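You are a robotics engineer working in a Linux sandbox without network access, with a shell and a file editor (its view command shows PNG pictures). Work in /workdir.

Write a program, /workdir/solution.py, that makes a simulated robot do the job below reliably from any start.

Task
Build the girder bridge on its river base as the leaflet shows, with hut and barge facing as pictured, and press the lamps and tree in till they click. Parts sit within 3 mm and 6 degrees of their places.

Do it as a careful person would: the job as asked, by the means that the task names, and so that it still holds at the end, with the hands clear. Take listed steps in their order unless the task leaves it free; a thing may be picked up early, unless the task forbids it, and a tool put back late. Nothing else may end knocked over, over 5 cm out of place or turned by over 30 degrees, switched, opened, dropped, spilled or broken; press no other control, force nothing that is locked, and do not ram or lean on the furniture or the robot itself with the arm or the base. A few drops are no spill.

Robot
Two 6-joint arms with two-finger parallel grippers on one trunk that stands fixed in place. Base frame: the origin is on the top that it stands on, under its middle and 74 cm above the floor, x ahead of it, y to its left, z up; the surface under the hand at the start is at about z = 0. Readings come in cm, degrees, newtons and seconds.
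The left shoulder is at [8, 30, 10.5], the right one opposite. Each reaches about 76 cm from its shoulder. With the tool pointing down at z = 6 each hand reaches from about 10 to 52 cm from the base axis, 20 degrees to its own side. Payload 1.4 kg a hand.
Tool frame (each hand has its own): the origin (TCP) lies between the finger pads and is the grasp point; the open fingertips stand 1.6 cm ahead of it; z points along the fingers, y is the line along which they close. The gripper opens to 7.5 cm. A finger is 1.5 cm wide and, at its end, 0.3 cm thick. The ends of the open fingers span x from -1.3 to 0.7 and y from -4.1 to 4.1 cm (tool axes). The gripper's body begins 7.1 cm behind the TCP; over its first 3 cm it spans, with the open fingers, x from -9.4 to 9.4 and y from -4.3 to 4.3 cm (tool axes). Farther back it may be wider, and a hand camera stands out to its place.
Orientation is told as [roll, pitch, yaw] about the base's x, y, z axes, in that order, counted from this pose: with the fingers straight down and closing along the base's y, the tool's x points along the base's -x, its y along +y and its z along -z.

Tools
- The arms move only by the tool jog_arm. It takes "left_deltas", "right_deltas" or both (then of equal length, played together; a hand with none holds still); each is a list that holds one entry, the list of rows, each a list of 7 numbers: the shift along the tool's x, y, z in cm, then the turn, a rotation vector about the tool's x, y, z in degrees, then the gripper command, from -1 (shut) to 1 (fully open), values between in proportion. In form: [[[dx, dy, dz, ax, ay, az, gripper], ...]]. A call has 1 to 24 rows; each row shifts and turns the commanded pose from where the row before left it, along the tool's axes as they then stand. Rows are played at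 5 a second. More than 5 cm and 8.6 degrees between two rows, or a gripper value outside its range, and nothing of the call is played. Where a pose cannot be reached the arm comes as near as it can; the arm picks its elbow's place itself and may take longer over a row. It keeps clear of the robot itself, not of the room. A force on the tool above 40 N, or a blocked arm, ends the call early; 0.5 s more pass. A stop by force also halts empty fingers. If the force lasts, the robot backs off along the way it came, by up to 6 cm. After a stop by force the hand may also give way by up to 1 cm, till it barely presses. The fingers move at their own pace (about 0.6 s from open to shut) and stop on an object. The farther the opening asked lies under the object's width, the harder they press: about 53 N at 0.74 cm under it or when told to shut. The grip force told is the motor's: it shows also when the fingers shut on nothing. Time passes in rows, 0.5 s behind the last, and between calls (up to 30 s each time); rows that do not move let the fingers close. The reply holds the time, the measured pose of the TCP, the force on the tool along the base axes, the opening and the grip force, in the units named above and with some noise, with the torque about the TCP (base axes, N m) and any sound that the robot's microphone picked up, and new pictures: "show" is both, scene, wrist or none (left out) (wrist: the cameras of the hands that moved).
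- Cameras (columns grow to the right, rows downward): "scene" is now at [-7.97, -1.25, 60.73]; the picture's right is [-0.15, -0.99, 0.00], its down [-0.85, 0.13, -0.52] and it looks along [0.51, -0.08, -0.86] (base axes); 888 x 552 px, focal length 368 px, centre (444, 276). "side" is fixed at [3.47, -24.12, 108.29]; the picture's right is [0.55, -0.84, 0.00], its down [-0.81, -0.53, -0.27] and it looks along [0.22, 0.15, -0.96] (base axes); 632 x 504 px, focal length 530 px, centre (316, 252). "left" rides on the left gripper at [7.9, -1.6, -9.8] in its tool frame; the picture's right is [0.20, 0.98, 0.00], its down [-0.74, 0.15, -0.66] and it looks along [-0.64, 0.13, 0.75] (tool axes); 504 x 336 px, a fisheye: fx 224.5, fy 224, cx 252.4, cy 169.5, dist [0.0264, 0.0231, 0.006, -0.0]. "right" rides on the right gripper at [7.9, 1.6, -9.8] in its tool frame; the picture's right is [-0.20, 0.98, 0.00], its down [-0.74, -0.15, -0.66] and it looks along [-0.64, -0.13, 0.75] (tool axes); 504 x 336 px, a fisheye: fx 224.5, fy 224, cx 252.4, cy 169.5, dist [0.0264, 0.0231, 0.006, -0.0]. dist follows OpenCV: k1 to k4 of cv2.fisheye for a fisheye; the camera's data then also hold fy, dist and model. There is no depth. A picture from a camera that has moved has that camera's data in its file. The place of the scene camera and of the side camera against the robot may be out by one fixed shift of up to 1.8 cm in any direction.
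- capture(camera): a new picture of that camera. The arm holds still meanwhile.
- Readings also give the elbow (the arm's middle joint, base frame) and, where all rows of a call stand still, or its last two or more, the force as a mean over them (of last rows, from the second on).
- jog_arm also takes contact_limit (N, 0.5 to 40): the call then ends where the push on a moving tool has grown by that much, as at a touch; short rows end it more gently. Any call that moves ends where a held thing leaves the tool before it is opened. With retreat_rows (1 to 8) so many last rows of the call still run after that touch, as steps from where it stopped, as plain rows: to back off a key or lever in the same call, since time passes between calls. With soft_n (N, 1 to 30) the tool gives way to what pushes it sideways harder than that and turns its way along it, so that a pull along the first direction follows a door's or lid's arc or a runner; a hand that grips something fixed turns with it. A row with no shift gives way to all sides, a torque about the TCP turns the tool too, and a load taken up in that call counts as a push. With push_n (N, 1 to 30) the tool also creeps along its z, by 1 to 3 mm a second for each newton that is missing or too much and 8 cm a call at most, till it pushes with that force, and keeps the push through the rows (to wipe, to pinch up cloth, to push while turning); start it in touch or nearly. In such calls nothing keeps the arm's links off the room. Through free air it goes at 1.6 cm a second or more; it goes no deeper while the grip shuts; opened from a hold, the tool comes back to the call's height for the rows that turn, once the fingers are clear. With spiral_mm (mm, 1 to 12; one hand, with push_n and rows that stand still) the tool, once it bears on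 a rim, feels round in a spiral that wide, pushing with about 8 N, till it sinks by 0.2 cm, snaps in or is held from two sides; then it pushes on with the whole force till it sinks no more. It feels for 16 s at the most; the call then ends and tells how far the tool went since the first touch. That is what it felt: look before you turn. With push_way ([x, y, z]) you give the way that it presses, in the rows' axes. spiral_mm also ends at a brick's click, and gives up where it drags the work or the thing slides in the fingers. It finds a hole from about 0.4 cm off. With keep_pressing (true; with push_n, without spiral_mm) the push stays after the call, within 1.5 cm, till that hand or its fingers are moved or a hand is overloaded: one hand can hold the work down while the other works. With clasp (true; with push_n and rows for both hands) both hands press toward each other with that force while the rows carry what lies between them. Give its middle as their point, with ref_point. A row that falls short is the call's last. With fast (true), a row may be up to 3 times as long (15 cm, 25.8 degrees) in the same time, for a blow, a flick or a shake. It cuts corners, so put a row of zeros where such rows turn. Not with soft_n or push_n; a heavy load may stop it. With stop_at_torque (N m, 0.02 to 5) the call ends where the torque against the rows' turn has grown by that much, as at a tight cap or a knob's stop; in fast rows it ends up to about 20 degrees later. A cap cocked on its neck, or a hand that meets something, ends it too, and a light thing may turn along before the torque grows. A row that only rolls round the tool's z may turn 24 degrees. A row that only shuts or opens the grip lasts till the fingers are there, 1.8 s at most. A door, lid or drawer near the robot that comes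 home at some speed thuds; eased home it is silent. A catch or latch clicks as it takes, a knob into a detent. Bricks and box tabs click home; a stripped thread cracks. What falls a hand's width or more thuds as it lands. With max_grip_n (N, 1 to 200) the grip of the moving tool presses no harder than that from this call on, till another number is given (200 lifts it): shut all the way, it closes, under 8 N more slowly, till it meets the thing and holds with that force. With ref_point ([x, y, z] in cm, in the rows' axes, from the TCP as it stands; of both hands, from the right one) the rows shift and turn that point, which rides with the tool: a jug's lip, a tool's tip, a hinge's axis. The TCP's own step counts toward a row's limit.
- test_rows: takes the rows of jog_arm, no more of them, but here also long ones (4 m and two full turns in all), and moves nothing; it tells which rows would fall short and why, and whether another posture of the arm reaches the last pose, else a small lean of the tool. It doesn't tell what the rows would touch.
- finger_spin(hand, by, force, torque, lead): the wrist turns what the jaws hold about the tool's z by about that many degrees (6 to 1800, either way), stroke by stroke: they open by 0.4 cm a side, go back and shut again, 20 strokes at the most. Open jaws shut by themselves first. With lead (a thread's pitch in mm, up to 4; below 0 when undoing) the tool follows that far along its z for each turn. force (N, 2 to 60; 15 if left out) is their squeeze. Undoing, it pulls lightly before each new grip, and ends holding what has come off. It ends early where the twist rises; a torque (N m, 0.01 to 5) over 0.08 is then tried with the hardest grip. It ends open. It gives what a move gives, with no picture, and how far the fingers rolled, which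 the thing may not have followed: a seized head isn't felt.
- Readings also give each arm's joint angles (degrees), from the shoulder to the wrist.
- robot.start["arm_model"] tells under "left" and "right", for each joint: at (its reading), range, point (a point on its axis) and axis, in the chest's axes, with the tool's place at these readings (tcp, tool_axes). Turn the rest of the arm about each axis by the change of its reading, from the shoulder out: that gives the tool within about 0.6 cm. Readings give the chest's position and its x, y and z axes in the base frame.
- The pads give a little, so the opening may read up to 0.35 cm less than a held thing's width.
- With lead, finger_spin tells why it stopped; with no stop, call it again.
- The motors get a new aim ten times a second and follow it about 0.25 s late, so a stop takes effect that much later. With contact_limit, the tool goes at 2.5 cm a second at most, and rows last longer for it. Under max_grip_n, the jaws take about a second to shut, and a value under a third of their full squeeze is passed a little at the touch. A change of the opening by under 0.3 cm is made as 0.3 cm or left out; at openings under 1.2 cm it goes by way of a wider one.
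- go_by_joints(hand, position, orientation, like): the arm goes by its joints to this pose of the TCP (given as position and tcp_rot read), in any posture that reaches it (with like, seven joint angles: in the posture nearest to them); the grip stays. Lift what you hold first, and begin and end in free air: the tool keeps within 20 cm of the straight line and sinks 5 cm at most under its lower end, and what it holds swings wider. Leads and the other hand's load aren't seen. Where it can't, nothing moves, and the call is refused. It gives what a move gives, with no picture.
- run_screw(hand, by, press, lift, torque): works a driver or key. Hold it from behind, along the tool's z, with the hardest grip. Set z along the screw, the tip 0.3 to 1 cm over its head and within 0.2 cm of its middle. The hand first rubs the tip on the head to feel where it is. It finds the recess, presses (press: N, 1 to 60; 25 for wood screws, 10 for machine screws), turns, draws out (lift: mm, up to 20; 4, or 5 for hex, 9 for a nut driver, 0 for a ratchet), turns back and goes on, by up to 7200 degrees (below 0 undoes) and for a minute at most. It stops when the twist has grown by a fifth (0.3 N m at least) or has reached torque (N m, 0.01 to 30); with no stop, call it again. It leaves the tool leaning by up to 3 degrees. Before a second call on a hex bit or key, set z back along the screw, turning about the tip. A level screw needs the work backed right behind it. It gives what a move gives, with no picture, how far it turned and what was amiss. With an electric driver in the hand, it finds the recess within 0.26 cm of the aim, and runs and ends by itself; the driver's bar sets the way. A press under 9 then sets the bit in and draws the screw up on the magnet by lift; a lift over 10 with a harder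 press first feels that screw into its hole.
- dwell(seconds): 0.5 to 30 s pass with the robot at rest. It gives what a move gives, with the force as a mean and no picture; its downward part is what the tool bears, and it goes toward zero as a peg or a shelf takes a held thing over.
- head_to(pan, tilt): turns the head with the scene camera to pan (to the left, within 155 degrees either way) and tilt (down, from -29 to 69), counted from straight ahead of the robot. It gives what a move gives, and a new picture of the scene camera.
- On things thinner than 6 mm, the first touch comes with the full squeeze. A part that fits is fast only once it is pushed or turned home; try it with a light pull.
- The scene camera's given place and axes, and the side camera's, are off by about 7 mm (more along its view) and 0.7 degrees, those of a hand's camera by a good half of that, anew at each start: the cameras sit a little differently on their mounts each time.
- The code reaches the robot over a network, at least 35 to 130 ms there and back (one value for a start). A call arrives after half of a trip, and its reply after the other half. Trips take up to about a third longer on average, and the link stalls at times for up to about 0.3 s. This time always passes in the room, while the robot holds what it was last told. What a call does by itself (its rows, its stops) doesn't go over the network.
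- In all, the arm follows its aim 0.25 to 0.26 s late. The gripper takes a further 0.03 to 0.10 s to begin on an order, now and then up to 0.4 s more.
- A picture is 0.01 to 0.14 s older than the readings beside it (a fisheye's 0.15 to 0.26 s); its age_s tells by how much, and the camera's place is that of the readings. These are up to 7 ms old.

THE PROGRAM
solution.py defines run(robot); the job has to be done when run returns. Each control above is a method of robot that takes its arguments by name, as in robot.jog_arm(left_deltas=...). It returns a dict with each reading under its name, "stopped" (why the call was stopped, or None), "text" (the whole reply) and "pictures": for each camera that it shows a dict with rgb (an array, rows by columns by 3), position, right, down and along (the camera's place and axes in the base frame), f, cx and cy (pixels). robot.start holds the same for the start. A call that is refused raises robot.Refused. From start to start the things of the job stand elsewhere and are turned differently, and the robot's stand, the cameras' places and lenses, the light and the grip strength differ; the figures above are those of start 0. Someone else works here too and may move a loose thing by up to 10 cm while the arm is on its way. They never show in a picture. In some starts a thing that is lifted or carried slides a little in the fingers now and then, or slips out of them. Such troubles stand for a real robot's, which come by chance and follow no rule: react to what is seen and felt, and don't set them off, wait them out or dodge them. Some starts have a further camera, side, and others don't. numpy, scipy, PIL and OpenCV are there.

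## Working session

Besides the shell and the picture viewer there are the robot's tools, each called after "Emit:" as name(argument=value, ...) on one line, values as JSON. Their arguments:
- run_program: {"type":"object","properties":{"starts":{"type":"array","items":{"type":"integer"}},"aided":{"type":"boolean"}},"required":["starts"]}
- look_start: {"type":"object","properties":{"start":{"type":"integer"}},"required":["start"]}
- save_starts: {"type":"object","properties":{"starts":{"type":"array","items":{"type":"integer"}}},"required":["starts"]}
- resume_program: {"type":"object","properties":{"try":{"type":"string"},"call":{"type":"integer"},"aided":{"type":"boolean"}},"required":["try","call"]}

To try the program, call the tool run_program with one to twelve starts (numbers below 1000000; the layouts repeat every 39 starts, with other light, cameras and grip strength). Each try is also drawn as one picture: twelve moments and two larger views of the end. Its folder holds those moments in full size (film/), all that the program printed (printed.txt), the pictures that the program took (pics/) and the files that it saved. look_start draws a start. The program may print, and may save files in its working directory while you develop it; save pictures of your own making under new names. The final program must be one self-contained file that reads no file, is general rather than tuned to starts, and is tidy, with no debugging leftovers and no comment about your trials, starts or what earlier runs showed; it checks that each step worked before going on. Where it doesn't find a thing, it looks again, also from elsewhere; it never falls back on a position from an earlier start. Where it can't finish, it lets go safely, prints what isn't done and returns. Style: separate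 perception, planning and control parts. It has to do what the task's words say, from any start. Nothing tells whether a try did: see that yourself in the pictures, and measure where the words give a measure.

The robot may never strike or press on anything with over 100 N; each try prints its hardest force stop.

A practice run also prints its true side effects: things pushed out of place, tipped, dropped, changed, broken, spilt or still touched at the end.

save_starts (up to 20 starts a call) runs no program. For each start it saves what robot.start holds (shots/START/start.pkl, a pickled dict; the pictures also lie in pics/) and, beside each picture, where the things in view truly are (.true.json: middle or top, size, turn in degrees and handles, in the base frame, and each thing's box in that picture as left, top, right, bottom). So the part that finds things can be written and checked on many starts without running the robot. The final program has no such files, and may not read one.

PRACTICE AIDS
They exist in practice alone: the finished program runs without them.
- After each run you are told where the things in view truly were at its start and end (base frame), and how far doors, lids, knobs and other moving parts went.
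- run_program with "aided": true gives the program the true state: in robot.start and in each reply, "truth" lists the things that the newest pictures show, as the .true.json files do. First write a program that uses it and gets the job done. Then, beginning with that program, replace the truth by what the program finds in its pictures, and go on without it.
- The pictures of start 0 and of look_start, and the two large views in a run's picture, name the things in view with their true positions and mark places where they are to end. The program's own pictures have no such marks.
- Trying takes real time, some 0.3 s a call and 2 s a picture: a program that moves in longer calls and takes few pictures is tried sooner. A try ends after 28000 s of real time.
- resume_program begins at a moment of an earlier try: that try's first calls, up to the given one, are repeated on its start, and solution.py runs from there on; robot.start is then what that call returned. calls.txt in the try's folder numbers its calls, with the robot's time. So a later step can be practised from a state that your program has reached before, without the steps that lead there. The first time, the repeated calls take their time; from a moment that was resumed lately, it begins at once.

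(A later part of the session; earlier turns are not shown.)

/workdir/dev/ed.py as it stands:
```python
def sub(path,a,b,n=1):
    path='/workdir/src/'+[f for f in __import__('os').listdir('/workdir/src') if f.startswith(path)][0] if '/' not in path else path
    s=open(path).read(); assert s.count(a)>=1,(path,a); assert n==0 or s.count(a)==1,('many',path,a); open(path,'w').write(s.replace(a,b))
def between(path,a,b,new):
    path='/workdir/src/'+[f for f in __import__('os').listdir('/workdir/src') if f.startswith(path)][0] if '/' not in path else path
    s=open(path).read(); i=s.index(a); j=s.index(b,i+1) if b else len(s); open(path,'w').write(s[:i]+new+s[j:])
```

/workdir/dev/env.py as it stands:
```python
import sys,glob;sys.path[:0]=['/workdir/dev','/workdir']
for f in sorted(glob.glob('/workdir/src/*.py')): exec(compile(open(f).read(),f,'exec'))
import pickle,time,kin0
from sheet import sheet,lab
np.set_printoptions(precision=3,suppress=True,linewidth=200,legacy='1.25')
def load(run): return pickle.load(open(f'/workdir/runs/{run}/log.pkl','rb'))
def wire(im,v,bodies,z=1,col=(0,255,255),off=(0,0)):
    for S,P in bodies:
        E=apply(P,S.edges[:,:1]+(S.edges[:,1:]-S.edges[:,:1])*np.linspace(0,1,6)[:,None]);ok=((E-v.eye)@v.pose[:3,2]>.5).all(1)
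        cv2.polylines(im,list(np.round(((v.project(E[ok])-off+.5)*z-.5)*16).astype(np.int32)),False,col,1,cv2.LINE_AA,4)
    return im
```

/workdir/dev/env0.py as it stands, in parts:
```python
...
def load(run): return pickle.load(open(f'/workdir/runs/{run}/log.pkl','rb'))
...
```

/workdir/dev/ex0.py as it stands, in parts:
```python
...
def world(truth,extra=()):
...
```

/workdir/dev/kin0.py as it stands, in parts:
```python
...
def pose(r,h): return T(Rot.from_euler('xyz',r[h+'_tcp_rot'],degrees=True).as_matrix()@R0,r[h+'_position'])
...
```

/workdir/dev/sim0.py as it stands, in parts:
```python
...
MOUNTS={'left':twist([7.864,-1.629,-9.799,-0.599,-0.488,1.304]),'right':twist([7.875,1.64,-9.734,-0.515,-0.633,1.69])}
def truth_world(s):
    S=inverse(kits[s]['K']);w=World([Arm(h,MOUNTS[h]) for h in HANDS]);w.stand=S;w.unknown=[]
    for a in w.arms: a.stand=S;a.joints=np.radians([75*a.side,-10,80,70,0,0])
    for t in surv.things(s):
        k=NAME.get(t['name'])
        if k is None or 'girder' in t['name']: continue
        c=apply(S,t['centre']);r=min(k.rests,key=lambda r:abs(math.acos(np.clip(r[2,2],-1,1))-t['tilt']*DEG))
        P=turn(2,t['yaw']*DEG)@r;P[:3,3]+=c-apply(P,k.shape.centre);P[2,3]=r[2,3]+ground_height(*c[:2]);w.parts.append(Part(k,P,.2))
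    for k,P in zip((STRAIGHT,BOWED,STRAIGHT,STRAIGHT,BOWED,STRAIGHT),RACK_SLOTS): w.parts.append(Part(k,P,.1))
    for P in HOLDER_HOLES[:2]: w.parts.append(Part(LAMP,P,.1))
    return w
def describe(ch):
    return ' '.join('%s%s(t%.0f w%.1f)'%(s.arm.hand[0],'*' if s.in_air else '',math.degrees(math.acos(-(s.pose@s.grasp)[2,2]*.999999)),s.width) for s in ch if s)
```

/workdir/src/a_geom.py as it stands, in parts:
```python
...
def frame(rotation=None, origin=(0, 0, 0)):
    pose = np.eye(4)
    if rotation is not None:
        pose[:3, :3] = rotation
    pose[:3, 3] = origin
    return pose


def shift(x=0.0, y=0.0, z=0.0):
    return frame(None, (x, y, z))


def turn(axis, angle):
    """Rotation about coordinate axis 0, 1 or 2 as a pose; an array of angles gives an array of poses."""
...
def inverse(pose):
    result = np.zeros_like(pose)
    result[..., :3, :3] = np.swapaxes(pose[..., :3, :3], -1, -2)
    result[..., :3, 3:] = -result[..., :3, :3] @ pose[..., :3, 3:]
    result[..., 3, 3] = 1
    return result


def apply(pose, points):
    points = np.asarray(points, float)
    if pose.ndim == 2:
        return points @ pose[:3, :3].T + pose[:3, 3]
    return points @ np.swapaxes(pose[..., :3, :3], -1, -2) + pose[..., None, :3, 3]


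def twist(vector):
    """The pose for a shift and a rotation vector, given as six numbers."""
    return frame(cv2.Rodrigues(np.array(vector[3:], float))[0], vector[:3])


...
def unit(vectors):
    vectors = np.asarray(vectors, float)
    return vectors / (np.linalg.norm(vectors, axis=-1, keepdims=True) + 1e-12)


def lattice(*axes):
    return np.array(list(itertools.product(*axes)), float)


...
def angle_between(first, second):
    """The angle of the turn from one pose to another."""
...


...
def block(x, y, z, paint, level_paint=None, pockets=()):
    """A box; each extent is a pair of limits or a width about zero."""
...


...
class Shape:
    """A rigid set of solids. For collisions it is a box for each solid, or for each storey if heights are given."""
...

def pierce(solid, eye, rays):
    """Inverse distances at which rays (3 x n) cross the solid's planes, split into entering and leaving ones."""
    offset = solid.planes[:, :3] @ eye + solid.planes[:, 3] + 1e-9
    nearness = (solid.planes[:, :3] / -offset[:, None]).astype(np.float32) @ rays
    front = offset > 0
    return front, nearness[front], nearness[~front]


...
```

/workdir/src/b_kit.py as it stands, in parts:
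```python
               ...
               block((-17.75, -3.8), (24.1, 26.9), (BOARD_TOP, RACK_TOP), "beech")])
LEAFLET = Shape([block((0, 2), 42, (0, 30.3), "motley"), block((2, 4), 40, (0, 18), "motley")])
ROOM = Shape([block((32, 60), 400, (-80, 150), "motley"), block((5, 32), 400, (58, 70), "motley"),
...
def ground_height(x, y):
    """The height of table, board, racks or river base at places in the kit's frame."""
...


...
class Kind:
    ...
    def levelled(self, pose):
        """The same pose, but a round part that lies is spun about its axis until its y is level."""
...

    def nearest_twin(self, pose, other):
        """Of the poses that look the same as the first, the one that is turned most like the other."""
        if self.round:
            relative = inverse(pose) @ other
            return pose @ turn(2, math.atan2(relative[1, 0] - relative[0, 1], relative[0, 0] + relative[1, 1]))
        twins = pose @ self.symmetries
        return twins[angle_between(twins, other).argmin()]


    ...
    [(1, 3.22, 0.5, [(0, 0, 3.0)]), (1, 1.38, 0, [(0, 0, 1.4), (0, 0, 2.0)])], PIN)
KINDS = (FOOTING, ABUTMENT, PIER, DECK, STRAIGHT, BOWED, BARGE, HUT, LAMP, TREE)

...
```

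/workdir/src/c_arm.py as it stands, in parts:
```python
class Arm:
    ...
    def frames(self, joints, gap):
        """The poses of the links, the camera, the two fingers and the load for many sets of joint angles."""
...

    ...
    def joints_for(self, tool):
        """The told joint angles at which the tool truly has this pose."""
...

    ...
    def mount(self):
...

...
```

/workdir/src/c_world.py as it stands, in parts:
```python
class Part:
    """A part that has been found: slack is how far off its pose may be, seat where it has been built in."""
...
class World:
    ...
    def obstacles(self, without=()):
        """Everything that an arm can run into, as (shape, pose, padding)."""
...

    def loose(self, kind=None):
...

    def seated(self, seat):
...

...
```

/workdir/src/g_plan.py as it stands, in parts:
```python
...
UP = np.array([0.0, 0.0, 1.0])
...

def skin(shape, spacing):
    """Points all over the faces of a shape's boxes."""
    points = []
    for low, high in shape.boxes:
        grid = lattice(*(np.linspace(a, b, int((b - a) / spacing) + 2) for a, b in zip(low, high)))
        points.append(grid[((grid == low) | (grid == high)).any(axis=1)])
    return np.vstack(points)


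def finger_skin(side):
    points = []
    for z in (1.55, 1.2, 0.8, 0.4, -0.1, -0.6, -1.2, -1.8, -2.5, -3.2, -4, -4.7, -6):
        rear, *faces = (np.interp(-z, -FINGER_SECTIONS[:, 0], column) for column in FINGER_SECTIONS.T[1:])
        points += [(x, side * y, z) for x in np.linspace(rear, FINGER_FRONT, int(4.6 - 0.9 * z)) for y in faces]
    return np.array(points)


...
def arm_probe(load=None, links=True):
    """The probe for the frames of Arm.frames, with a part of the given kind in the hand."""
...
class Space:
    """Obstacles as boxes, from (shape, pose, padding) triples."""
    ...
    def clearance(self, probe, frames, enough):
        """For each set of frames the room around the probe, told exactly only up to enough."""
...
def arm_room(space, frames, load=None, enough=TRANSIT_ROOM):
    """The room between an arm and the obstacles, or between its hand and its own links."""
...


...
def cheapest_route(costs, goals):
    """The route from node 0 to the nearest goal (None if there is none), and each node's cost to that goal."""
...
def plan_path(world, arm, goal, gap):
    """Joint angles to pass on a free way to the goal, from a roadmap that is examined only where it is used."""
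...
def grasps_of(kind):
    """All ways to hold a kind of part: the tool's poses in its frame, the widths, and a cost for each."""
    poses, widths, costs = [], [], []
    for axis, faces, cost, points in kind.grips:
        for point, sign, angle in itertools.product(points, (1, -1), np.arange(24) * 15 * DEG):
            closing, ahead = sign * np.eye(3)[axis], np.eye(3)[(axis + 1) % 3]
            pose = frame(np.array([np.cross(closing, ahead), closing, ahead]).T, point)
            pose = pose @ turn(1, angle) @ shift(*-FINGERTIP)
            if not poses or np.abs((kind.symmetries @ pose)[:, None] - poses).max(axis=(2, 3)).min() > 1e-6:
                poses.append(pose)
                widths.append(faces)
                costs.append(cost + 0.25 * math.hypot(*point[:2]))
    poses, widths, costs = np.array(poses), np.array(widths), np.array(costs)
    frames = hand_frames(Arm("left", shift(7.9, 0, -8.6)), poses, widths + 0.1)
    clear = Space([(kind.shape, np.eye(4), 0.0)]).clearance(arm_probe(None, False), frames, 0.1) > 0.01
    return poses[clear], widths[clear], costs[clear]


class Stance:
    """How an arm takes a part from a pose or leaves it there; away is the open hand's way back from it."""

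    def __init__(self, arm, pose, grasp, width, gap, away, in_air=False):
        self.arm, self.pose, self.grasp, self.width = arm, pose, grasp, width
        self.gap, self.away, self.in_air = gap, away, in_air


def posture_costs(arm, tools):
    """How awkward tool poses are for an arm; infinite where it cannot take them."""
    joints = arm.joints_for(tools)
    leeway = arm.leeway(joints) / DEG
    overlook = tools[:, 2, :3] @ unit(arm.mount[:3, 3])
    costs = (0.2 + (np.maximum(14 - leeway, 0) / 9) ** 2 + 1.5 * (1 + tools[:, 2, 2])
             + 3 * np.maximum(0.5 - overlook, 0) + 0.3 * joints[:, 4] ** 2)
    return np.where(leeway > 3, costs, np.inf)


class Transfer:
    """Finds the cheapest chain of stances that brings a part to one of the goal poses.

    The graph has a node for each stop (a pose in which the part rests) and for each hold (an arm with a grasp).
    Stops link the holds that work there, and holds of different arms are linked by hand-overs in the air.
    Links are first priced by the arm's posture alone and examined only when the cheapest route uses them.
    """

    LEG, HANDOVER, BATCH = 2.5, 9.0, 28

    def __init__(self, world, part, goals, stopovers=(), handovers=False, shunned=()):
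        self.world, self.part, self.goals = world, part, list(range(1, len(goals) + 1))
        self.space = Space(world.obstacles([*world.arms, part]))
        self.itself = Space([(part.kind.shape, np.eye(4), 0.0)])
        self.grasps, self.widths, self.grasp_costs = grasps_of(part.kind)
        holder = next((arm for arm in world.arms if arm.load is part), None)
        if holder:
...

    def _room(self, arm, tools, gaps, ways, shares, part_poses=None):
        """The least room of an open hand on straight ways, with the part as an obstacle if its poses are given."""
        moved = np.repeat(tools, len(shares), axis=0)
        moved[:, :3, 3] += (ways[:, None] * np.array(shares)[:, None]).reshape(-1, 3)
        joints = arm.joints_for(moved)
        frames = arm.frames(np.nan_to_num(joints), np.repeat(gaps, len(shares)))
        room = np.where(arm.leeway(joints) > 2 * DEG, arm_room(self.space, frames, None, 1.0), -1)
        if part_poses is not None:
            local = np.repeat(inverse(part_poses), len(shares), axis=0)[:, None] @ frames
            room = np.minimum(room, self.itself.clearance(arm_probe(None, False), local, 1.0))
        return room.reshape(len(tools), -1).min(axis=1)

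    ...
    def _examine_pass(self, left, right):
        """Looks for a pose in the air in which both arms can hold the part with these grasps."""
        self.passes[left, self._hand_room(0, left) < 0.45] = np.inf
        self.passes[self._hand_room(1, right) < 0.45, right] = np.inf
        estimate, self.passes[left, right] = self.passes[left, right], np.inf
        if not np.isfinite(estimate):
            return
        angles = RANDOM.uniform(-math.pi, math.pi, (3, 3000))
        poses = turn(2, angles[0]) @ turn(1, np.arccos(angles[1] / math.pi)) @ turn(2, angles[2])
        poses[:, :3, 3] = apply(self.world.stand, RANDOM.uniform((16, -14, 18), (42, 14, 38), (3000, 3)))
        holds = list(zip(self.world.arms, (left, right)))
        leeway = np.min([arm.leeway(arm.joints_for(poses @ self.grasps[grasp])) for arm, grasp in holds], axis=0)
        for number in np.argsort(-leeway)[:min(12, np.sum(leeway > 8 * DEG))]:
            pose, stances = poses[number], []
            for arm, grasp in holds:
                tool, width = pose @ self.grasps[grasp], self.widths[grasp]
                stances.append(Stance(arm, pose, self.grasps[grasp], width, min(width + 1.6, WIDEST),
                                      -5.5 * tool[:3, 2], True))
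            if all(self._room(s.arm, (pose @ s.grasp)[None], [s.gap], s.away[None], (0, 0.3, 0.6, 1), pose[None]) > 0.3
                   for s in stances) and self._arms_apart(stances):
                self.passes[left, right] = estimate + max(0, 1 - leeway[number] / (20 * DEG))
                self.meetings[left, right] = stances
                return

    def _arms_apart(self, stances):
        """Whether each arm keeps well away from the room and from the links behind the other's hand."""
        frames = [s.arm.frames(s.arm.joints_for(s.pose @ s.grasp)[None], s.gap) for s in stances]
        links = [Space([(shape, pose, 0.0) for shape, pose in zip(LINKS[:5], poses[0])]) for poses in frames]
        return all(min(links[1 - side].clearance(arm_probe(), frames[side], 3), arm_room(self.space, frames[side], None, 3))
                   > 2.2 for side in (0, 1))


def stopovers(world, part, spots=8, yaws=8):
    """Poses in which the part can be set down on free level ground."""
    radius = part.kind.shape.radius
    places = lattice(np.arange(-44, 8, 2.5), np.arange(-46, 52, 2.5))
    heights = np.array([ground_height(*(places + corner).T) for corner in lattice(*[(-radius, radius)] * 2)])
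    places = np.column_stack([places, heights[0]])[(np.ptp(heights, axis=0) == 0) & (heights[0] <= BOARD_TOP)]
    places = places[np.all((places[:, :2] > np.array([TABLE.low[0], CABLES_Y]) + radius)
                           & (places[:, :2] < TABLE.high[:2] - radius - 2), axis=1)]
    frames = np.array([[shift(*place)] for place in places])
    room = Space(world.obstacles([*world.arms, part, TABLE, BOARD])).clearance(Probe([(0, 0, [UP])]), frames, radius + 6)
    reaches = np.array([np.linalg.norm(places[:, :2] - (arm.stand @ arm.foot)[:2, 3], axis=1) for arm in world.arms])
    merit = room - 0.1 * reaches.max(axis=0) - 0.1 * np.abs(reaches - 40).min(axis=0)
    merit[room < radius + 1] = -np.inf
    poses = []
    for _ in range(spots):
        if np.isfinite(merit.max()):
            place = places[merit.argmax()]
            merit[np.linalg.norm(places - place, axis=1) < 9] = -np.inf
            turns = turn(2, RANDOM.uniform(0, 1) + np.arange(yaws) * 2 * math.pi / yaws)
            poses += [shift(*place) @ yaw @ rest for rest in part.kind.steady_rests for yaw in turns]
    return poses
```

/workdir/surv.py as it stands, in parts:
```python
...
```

```bash
cd /workdir/dev; python - <<'E'
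from ed import *
sub('g_','np.arange(24) * 15 * DEG','np.arange(36) * 10 * DEG')
between('g_','class Stance:','def posture_costs','''class Stop:
    """A pose in which a part rests, with the variants in which a hand may meet it there.

    A girder may lean a little in its slot. With skew, the fingers may close askew and so pull the part straight.
    """

    def __init__(self, kind, pose, cost=0.0, spare=1.4, skew=False):
        leans = (0, -3.5, 3.5, -7, 7) if kind in GIRDERS and pose[2, 2] > 0.9 else (0,)
        skews = list(itertools.product((0, -11, 11), (0, -20, 20))) if skew and not kind.round else [(0, 0)]
        variants = [(kind.levelled(pose) @ twin, shift(z=0.45) @ turn(0, lean * DEG) @ shift(z=-0.45),
                     shift(*FINGERTIP) @ turn(0, roll * DEG) @ turn(2, spin * DEG) @ shift(*-FINGERTIP),
                     cost + 0.025 * lean ** 2 + 0.25 * abs(roll) + 0.1 * abs(spin), spare + 1.2 * bool(roll or spin))
                    for twin in kind.symmetries for lean in leans for roll, spin in skews]
        self.rests, self.leans, self.skews, self.extra, self.spares = (np.array(column) for column in zip(*variants))
        self.costs = self.examined = None
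        self.stances = {}

    def tools(self, variants, grasps):
        return self.rests[variants] @ self.leans[variants] @ grasps @ self.skews[variants]


class Stance:
    """How an arm takes a part that rests in a pose, or leaves it there.

    reach is the tool's pose against the resting part, grasp that against the held part, and away the way that the
    open hand goes back.
    """

    def __init__(self, arm, rest, tool, grasp, width, gap, away, in_air=False):
        self.arm, self.rest, self.tool, self.reach, self.grasp = arm, rest, tool, inverse(rest) @ tool, grasp
        self.width, self.gap, self.away, self.in_air = width, gap, away, in_air


''')
between('g_','    LEG, HANDOVER, BATCH','    def _room(self','''    HANDOVER, BATCH = 10.0, 32

    def __init__(self, world, part, goals, stopovers=(), skew=False, handovers=False, shunned=()):
        self.world, self.part, self.goals = world, part, list(range(1, len(goals) + 1))
        self.space = Space(world.obstacles([*world.arms, part]))
        self.itself = Space([(part.kind.shape, np.eye(4), 0.0)])
        self.grasps, self.widths, self.grasp_costs = grasps_of(part.kind)
        holder = next((arm for arm in world.arms if arm.load is part), None)
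        if holder:
            self.grasps = np.concatenate([self.grasps, [inverse(holder.hold)]])
            self.widths, self.grasp_costs = np.append(self.widths, holder.gap + 0.2), np.append(self.grasp_costs, 0)
        self.count = len(self.grasps)
        self.stops = [Stop(part.kind, part.pose, skew=skew), *goals, *stopovers]
        for stop in self.stops:
            stop.costs = np.hstack([self._estimate(stop, arm, shunned) for arm in world.arms])
            stop.examined = np.zeros(stop.costs.shape, bool)
        if holder:
            self.stops[0].costs[:], self.stops[0].examined[:] = np.inf, True
            self.stops[0].costs[0, (world.arms.index(holder) + 1) * self.count - 1] = 0.1
        self.passes, self.meetings = self._estimate_passes() if handovers else np.zeros((0, 0)), {}
        self.cost, self.chain = self._solve()

    def _estimate(self, stop, arm, shunned):
        corners = apply(self.grasps, np.vstack([lattice((-9.5, 0), (-4.3, 4.3), [-7]), arm.mount[:3, 3]]))
        variant, grasp = np.nonzero((corners @ stop.rests[:, 2, :3].T + stop.rests[:, 2, 3]).min(axis=1).T > 0.3)
        tools = stop.tools(variant, self.grasps[grasp])
        costs = np.full((len(stop.rests), self.count), np.inf, np.float32)
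        costs[variant, grasp] = posture_costs(arm, tools) + 0.7 * self.grasp_costs[grasp] + stop.extra[variant]
        for tool in (tool for other_arm, tool in shunned if other_arm is arm):
            apart = angle_between(tools, tool) / (35 * DEG) + np.linalg.norm((tools - tool)[:, :3, 3], axis=1) / 4
            costs[variant, grasp] += 4 * np.maximum(1 - apart, 0)
        return costs

    def _estimate_passes(self):
        tips, ahead = apply(self.grasps, [FINGERTIP])[:, 0], self.grasps[:, :3, 2]
        likely = (ahead @ ahead.T < 0.1) & (np.linalg.norm(tips[:, None] - tips, axis=2) > 1.5)
        onward = np.einsum("abi,ai->ab", tips - tips[:, None], ahead) > -0.5
        return np.where(likely & onward & onward.T, self.HANDOVER + 1 + ahead @ ahead.T, np.inf)

    def _solve(self):
        first_hold = len(self.stops)
        links = np.array([stop.costs.min(axis=0) for stop in self.stops])
        for _ in range(120):
            (stops, holds), (left, right) = np.nonzero(np.isfinite(links)), np.nonzero(np.isfinite(self.passes))
            ends = np.append(stops, first_hold + left), first_hold + np.append(holds, self.count + right)
            graph = csr_array((np.append(links[stops, holds], self.passes[left, right]), ends),
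                              shape=(first_hold + 2 * self.count,) * 2)
            route, remaining = cheapest_route(graph, self.goals)
            if route is None:
                break
            spent, chain, sound = dijkstra(graph, False, 0), [], True
            for a, b in itertools.pairwise(route):
                number, hold = min(a, b), max(a, b) - first_hold
                if number >= first_hold:
                    pair = number - first_hold, hold - self.count
                    if pair not in self.meetings and sound:
                        self._examine_pass(*pair)
                        sound = False
                    chain += self.meetings.get(pair, [])[::1 if a < b else -1]
                    continue
                stop = self.stops[number]
                link = stop.costs[:, hold].argmin(), hold
                if not stop.examined[link]:
                    self._examine_stop(stop, np.minimum(spent[number] + remaining, remaining[number] + spent)[first_hold:])
                    links[number], sound = stop.costs.min(axis=0), False
                chain.append(stop.stances.get(link))
            if sound:
                return remaining[0], chain
        return np.inf, None

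    def _examine_stop(self, stop, further_costs):
        """Examines the most promising stances at a stop: the grip, the lift and the open hand's way back."""
        promise = np.where(stop.examined, np.inf, stop.costs + further_costs)
        best = np.argsort(promise, axis=None)[:min(self.BATCH, np.isfinite(promise).sum())]
        all_variants, all_holds = np.unravel_index(best, promise.shape)
        stop.examined[all_variants, all_holds] = True
        for side in np.unique(all_holds // self.count):
            arm, chosen = self.world.arms[side], all_holds // self.count == side
            variants, holds = all_variants[chosen], all_holds[chosen]
            grasps, widths = self.grasps[holds % self.count], self.widths[holds % self.count]
            tools, gaps = stop.tools(variants, grasps), np.minimum(widths + stop.spares[variants], WIDEST)
            room = self._room(arm, tools, gaps, np.tile(self.part.kind.lift * UP, (len(holds), 1)), (0, 0.5, 1))
            aways, away_room = self._ways_back(arm, tools, gaps, stop.rests[variants], room > 0.03)
            extra = 2 * (1 - room) ** 2 + 6 * np.maximum(0.4 - away_room, 0)
            stop.costs[variants, holds] += np.where(np.minimum(room, away_room) > 0.03, extra, np.inf)
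            for variant, hold, *details in zip(variants, holds, tools, grasps, widths, gaps, aways):
                stop.stances[variant, hold] = Stance(arm, stop.rests[variant], *details)

    def _ways_back(self, arm, tools, gaps, rests, wanted):
        """The best straight way off the part for each tool pose, backward, upward or between, and its room."""
        aways, room = np.zeros((len(tools), 3)), np.full(len(tools), -1.0)
        beyond = apply(rests, self.part.kind.shape.points) - apply(tools, [FINGERTIP])
        for rise in (0, 0.5, 1):
            cases = np.flatnonzero(wanted & (room < 0.4))
            if len(cases):
                ways = unit(rise * UP - (1 - rise) * tools[cases, :3, 2])
                ways *= np.clip(np.einsum("npi,ni->np", beyond[cases], ways).max(axis=1) + 1.8, 2.5, 8)[:, None]
                found = self._room(arm, tools[cases], gaps[cases], ways, (0, 0.3, 0.65, 1), rests[cases])
                better = found > room[cases]
                aways[cases[better]], room[cases[better]] = ways[better], found[better]
        return aways, room

''')
sub('g_','Stance(arm, pose, self.grasps[grasp], width,','Stance(arm, pose, tool, self.grasps[grasp], width,')
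sub('g_','(pose @ s.grasp)[None]','s.tool[None]')
sub('g_','s.arm.joints_for(s.pose @ s.grasp)','s.arm.joints_for(s.tool)')
sub('g_','''def stopovers(world, part, spots=8, yaws=8):
    """Poses in which the part can be set down on free level ground."""
''','''def stopovers(world, part, spots=8, yaws=8):
    """Stops at which the part can be left for a while: free slots for a girder, else free level ground."""
    if part.kind in GIRDERS:
        slots = RACK_SLOTS + [seat.pose for seat in SEATS if seat.kind in GIRDERS and world.seated(seat.hosts[0])]
        others = np.array([other.pose[:3, 3] for other in world.parts if other is not part] + [99 * UP])
        return [Stop(part.kind, slot, 3.0, 1.1) for slot in slots if np.linalg.norm(others - slot[:3, 3], axis=1).min() > 1.8]
''')
sub('g_','''    return poses

''','''    return [Stop(part.kind, pose, 2.5) for pose in poses]


def plan_transfer(world, seat, parts, shunned):
    """The best transfer of one of the parts to the seat; harder means are tried only if the simple ones are poor."""
    best = None
    for good_enough, roundabout, handovers in ((5.5, False, False), (20, True, False), (np.inf, True, True)):
        for part in parts:
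            transfer = Transfer(world, part, [Stop(part.kind, seat.pose, spare=0.9)],
                                stopovers(world, part) if roundabout else (),
                                roundabout and part.kind not in GIRDERS, handovers, shunned)
            if transfer.chain and (best is None or transfer.cost < best.cost):
                best = transfer
        if best and best.cost < good_enough:
            break
    return best


def plan_clearing(world, places, keep, shunned):
    """A transfer that takes the loose part nearest to some crowded places well away from them."""
    def distance(point):
        return np.linalg.norm(np.array(places) - point, axis=1).min()

    for part in sorted(world.loose(), key=lambda other: distance(other.centre)):
        if part not in keep and distance(part.centre) < 17 and part.kind not in GIRDERS:
            goals = [stop for stop in stopovers(world, part, 12) if distance(stop.rests[0, :3, 3]) > 19]
            transfer = goals and Transfer(world, part, goals, (), True, False, shunned)
            if transfer and transfer.chain:
                return transfer
    return None

''')
sub('b_','KINDS = (FOOTING','GIRDERS = (STRAIGHT, BOWED)\nKINDS = (FOOTING')
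sub('b_','''LEAFLET = Shape([block((0, 2), 42, (0, 30.3), "motley"), block((2, 4), 40, (0, 18), "motley")])''','''LEAFLET = Shape([block((0, 0.8), 42, (0, 30.3), "motley"), block((0.8, 4), 40, (0, 18), "motley")])''')
# skin moves to geometry
s=open('/workdir/src/g_plan.py').read();i=s.index('def skin');j=s.index('def finger_skin');sk=s[i:j];open('/workdir/src/g_plan.py','w').write(s[:i]+s[j:])
sub('a_','def pierce(',sk+'def pierce(')
sub('b_','''    def nearest_twin(''','''    def settled(self, pose):
        """The pose in which it comes to rest if it is lowered on to the ground, tipping over any step."""
        middle = apply(pose, self.mass_centre)
        points = apply(pose, self.shape.edges[:, :1] + np.diff(self.shape.edges, axis=1) * np.linspace(0, 1, 25)[:, None])
        points = points.reshape(-1, 3) - middle
        points = points[points[:, 2] < points[:, 2].min() + 0.8]
        tips = np.array([twist([0, 0, 0, size * math.cos(way), size * math.sin(way), 0])
                         for size in (0.4 * DEG, 2 * DEG) for way in np.arange(24) * 15 * DEG] + [np.eye(4)])
        tipped = shift(*middle)
        on_level_ground = np.ptp(ground_height(*apply(tipped, points).T[:2])) == 0
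        for _ in range(30):
            trials = shift(*middle) @ tips[-1 if on_level_ground else 0:] @ frame(tipped[:3, :3])
            x, y, z = apply(trials, points).T
            rises = (ground_height(x, y) - z).max(axis=0)
            tipped = trials[rises.argmin()]
            if rises.min() > rises[-1] - 1e-4:
                break
        return shift(z=rises.min()) @ tipped @ shift(*-middle) @ pose

    def nearest_twin(''')
s=open('sim0.py').read().replace("P[2,3]=r[2,3]+ground_height(*c[:2]);","P=k.settled(P);P=k.settled(shift(*(c-apply(P,k.shape.centre)))@P);TILT.append((s,k.name,t['tilt'],round(math.acos(np.clip(P[2,2],-1,1))/DEG)));").replace("def truth_world","TILT=[]\ndef truth_world").replace('(s.pose@s.grasp)','s.tool');open('sim0.py','w').write(s)
E
cat > t23.py <<'E'
from sim0 import *
def trial(w,s):
    out=[];t0=time.process_time()
    for seat in SEATS:
      for attempt in range(4):
        t=time.time();L=w.loose(seat.kind)
        if not L: p=Part(seat.kind,seat.pose,.05);p.seat=seat;w.parts.append(p);break
        T=plan_transfer(w,seat,L,());n=[]
        if T is None:
            C=plan_clearing(w,[p.centre for p in L]+[seat.pose[:3,3]],L,())
            if C and attempt<3: out.append('clear '+C.part.kind.name);C.part.pose=C.chain[-1].rest;continue
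            out.append('FAIL %s %s'%(seat.name,L[0].centre));L[0].pose,L[0].seat=seat.pose,seat;break
        for a,b in zip(T.chain[::2],T.chain[1::2]):
            if a.in_air or b.in_air: continue
            arm=a.arm;T.part.pose=a.rest
            for o in w.arms:
                if o is not arm: o.joints=np.radians([75*o.side,-10,80,70,0,0])
            p=plan_path(w,arm,arm.joints_for(shift(*a.away)@a.tool),a.gap);n.append(p is not None and len(p))
            arm.joints=arm.joints_for(shift(z=seat.kind.lift)@a.tool);arm.load=T.part;arm.hold=inverse(a.grasp)
            p=plan_path(w,arm,arm.joints_for(shift(z=seat.kind.lift)@b.tool),a.width);n.append(p is not None and len(p))
            arm.load=None;arm.joints=arm.joints_for(shift(*b.away)@b.tool)
        if T.cost>8 or not all(n): out.append('%s:%.0f/%d%s%s'%(''.join(x[0] for x in seat.name.split()),T.cost,len(T.chain)//2,'*'*any(x.in_air for x in T.chain),'' if all(n) else ' NOPATH%s'%n))
        T.part.pose,T.part.seat,T.part.slack=seat.pose,seat,.05
        break
    print(s,-w.stand[:2,3].round(),'cpu %.0f'%(time.process_time()-t0),*out,flush=True)
if __name__=='__main__':
  for s in map(int,sys.argv[1:]): trial(truth_world(s),s)
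  print([t for t in TILT if abs(t[2]-t[3])>3])
E
(python t23.py $(seq 0 18) > /tmp/o1 2>&1 &  python t23.py $(seq 19 38) > /tmp/o2 2>&1; wait); cat /tmp/o1 /tmp/o2 | cut -c1-900
```

```text
0 [42. -5.] cpu 23 rrsg:21/2* frsg:21/2* rl:3/1 NOPATH[False, 3]
1 [42.  5.] cpu 18 rrsg:20/2*
2 [42. 35.] cpu 10 rlsg:18/2 rrsg:8/1 frsg:15/2
3 [37. 30.] cpu 8
4 [ 42. -10.] cpu 34 rrsg:28/3* frsg:21/2*
5 [42. 25.] cpu 15 rp:8/2 NOPATH[2, False, False, False]
6 [42. -0.] cpu 25 rrsg:21/2* frsg:21/2* h:15/2 NOPATH[3, False, 2, 3]
7 [42.  5.] cpu 23 md:4/1 NOPATH[False, 3] rd:12/2 rrsg:20/2*
8 [42. 15.] cpu 9 rf:8/1
9 [ 42. -10.] cpu 35 rp:9/2 rrsg:28/3* frsg:21/2*
10 [42.  5.] cpu 24 la:12/2 ra:16/2 NOPATH[2, False, 2, 3] rrsg:20/2*
11 [42.  5.] cpu 23 rrsg:20/2* h:11/2
12 [42.  5.] cpu 20 rrsg:20/2*
13 [42. 15.] cpu 8
14 [ 42. -15.] cpu 55 rlsg:21/2* rrsg:27/3* frsg:14/2
15 [42.  5.] cpu 22 ra:8/1 rrsg:20/2* h:15/3 NOPATH[3, 3, 3, False, 3, 3]
16 [42. 25.] cpu 10 rp:10/2 h:10/2
17 [37. 30.] cpu 9
18 [ 42. -15.] cpu 65 rp:9/2 NOPATH[2, False, 3, 3] rlsg:21/2* rrsg:27/3* frsg:14/2
[(0, 'abutment', 10, 0), (2, 'pier', 18, 1), (2, 'abutment', 10, 0), (4, 'abutment', 11, 0), (6, 'abutment', 15, 0), (7, 'abutment', 14, 10), (9, 'abutment', 10, 0), (10, 'pier', 14, 0), (10, 'abutment', 86, 90), (11, 'abutment', 10, 0), (12, 'abutment', 0, 9), (13, 'footing', 13, 19), (15, 'abutment', 10, 0), (17, 'abutment', 9, 0)]
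19 [37. 40.] cpu 16 rrsg:14/2 frsg:16/2 h:11/2
20 [42. -5.] cpu 24 la:5/1 NOPATH[3, False] rrsg:21/2* frsg:21/2* rl:3/1 NOPATH[False, 3]
21 [ 42. -10.] cpu 34 ra:13/3 NOPATH[3, 2, 3, False, 3, 3] rrsg:28/3* frsg:21/2*
22 [42. 25.] cpu 11
23 [42. 25.] cpu 15 h:13/2 NOPATH[3, False, 3, 3]
24 [42. -0.] cpu 26 rd:9/1 rrsg:21/2* frsg:21/2*
25 [42. -5.] cpu 22 rrsg:21/2* frsg:21/2* rl:3/1 NOPATH[False, 3]
26 [42. 25.] cpu 9 rf:10/1 h:13/2
27 [42. 25.] cpu 8 ra:8/2
28 [42. 25.] cpu 7
29 [42. 25.] cpu 7
30 [42. 25.] cpu 11 ra:11/2 rrsg:9/1
31 [ 42. -10.] cpu 38 rrsg:28/3* frsg:21/2*
32 [42. -0.] cpu 26 rrsg:21/2* frsg:21/2*
33 [42. 25.] cpu 10 la:8/2
34 [42. -5.] cpu 27 rrsg:21/2* frsg:21/2* h:19/3 NOPATH[3, 4, 3, False, 3, 3] rl:3/1 NOPATH[False, 3]
35 [ 42. -15.] cpu 56 rd:10/1 rlsg:21/2* rrsg:27/3* frsg:14/2
36 [ 42. -15.] cpu 62 rlsg:21/2* rrsg:27/3* frsg:14/2
37 [42. -5.] cpu 26 rrsg:21/2* frsg:21/2* rl:3/1 NOPATH[False, 3]
38 [42. -5.] cpu 26 rrsg:21/2* frsg:21/2* rl:3/1 NOPATH[False, 3]
[(21, 'abutment', 86, 90), (22, 'footing', 29, 25), (23, 'abutment', 79, 90), (24, 'hut', 23, 19), (27, 'footing', 20, 0), (31, 'abutment', 11, 0), (35, 'abutment', 8, 1)]
```

```bash
cd /workdir/dev; cat > t26.py <<'E'
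import t23,env
from t23 import *
pp=plan_path
def dbg(w,arm,goal,gap):
    r=pp(w,arm,goal,gap)
    if r is None:
        obs=w.obstacles([arm,arm.load]);ld=arm.load and arm.load.kind
        for q in (arm.joints,goal):
            F=arm.frames(q[None],gap);d=[Space([o]).clearance(arm_probe(ld),F,3)[0] for o in obs];k=int(np.argmin(d))
            print(arm.hand,np.round(q/DEG),'room %.2f'%d[k],k,'self %.2f'%arm_room(Space([obs[4]]),F,ld)[0],F[0,5,:3,3])
    return r
t23.plan_path=dbg
pt=plan_transfer
for s in(5,7,20): trial(truth_world(s),s)
E
python t26.py
```

```text
left [-155.   18.  123.   73.  -27.   34.] room 1.98 3 self 2.00 [-46.149 -10.316   4.419]
left [-3. 26. 79. 72. 40. 86.] room 1.15 20 self 2.00 [ 2.798 -4.541 10.76 ]
5 [42. 25.] cpu 11 rp:8/2 NOPATH[3, 4, 3, False]
left [ -14.   30.   65.   85.    0. -104.] room 1.93 26 self 2.00 [ 2.798 10.901 13.05 ]
left [-90.  59.  33.  81. -47. -83.] room -3.76 9 self 2.00 [-27.044 -26.127   6.034]
7 [42.  5.] cpu 20 md:4/1 NOPATH[False, 3] rd:12/2 rrsg:20/2*
right [-75. -10.  80.  70.   0.   0.] room 3.00 0 self 2.00 [-28.615 -54.576  29.069]
right [ 88.  61.  37.  80.  39. -92.] room -3.90 9 self 2.00 [-20.759  25.498   8.21 ]
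20 [42. -5.] cpu 22 rrsg:21/2* frsg:21/2* rl:3/1 NOPATH[False, 3]
```

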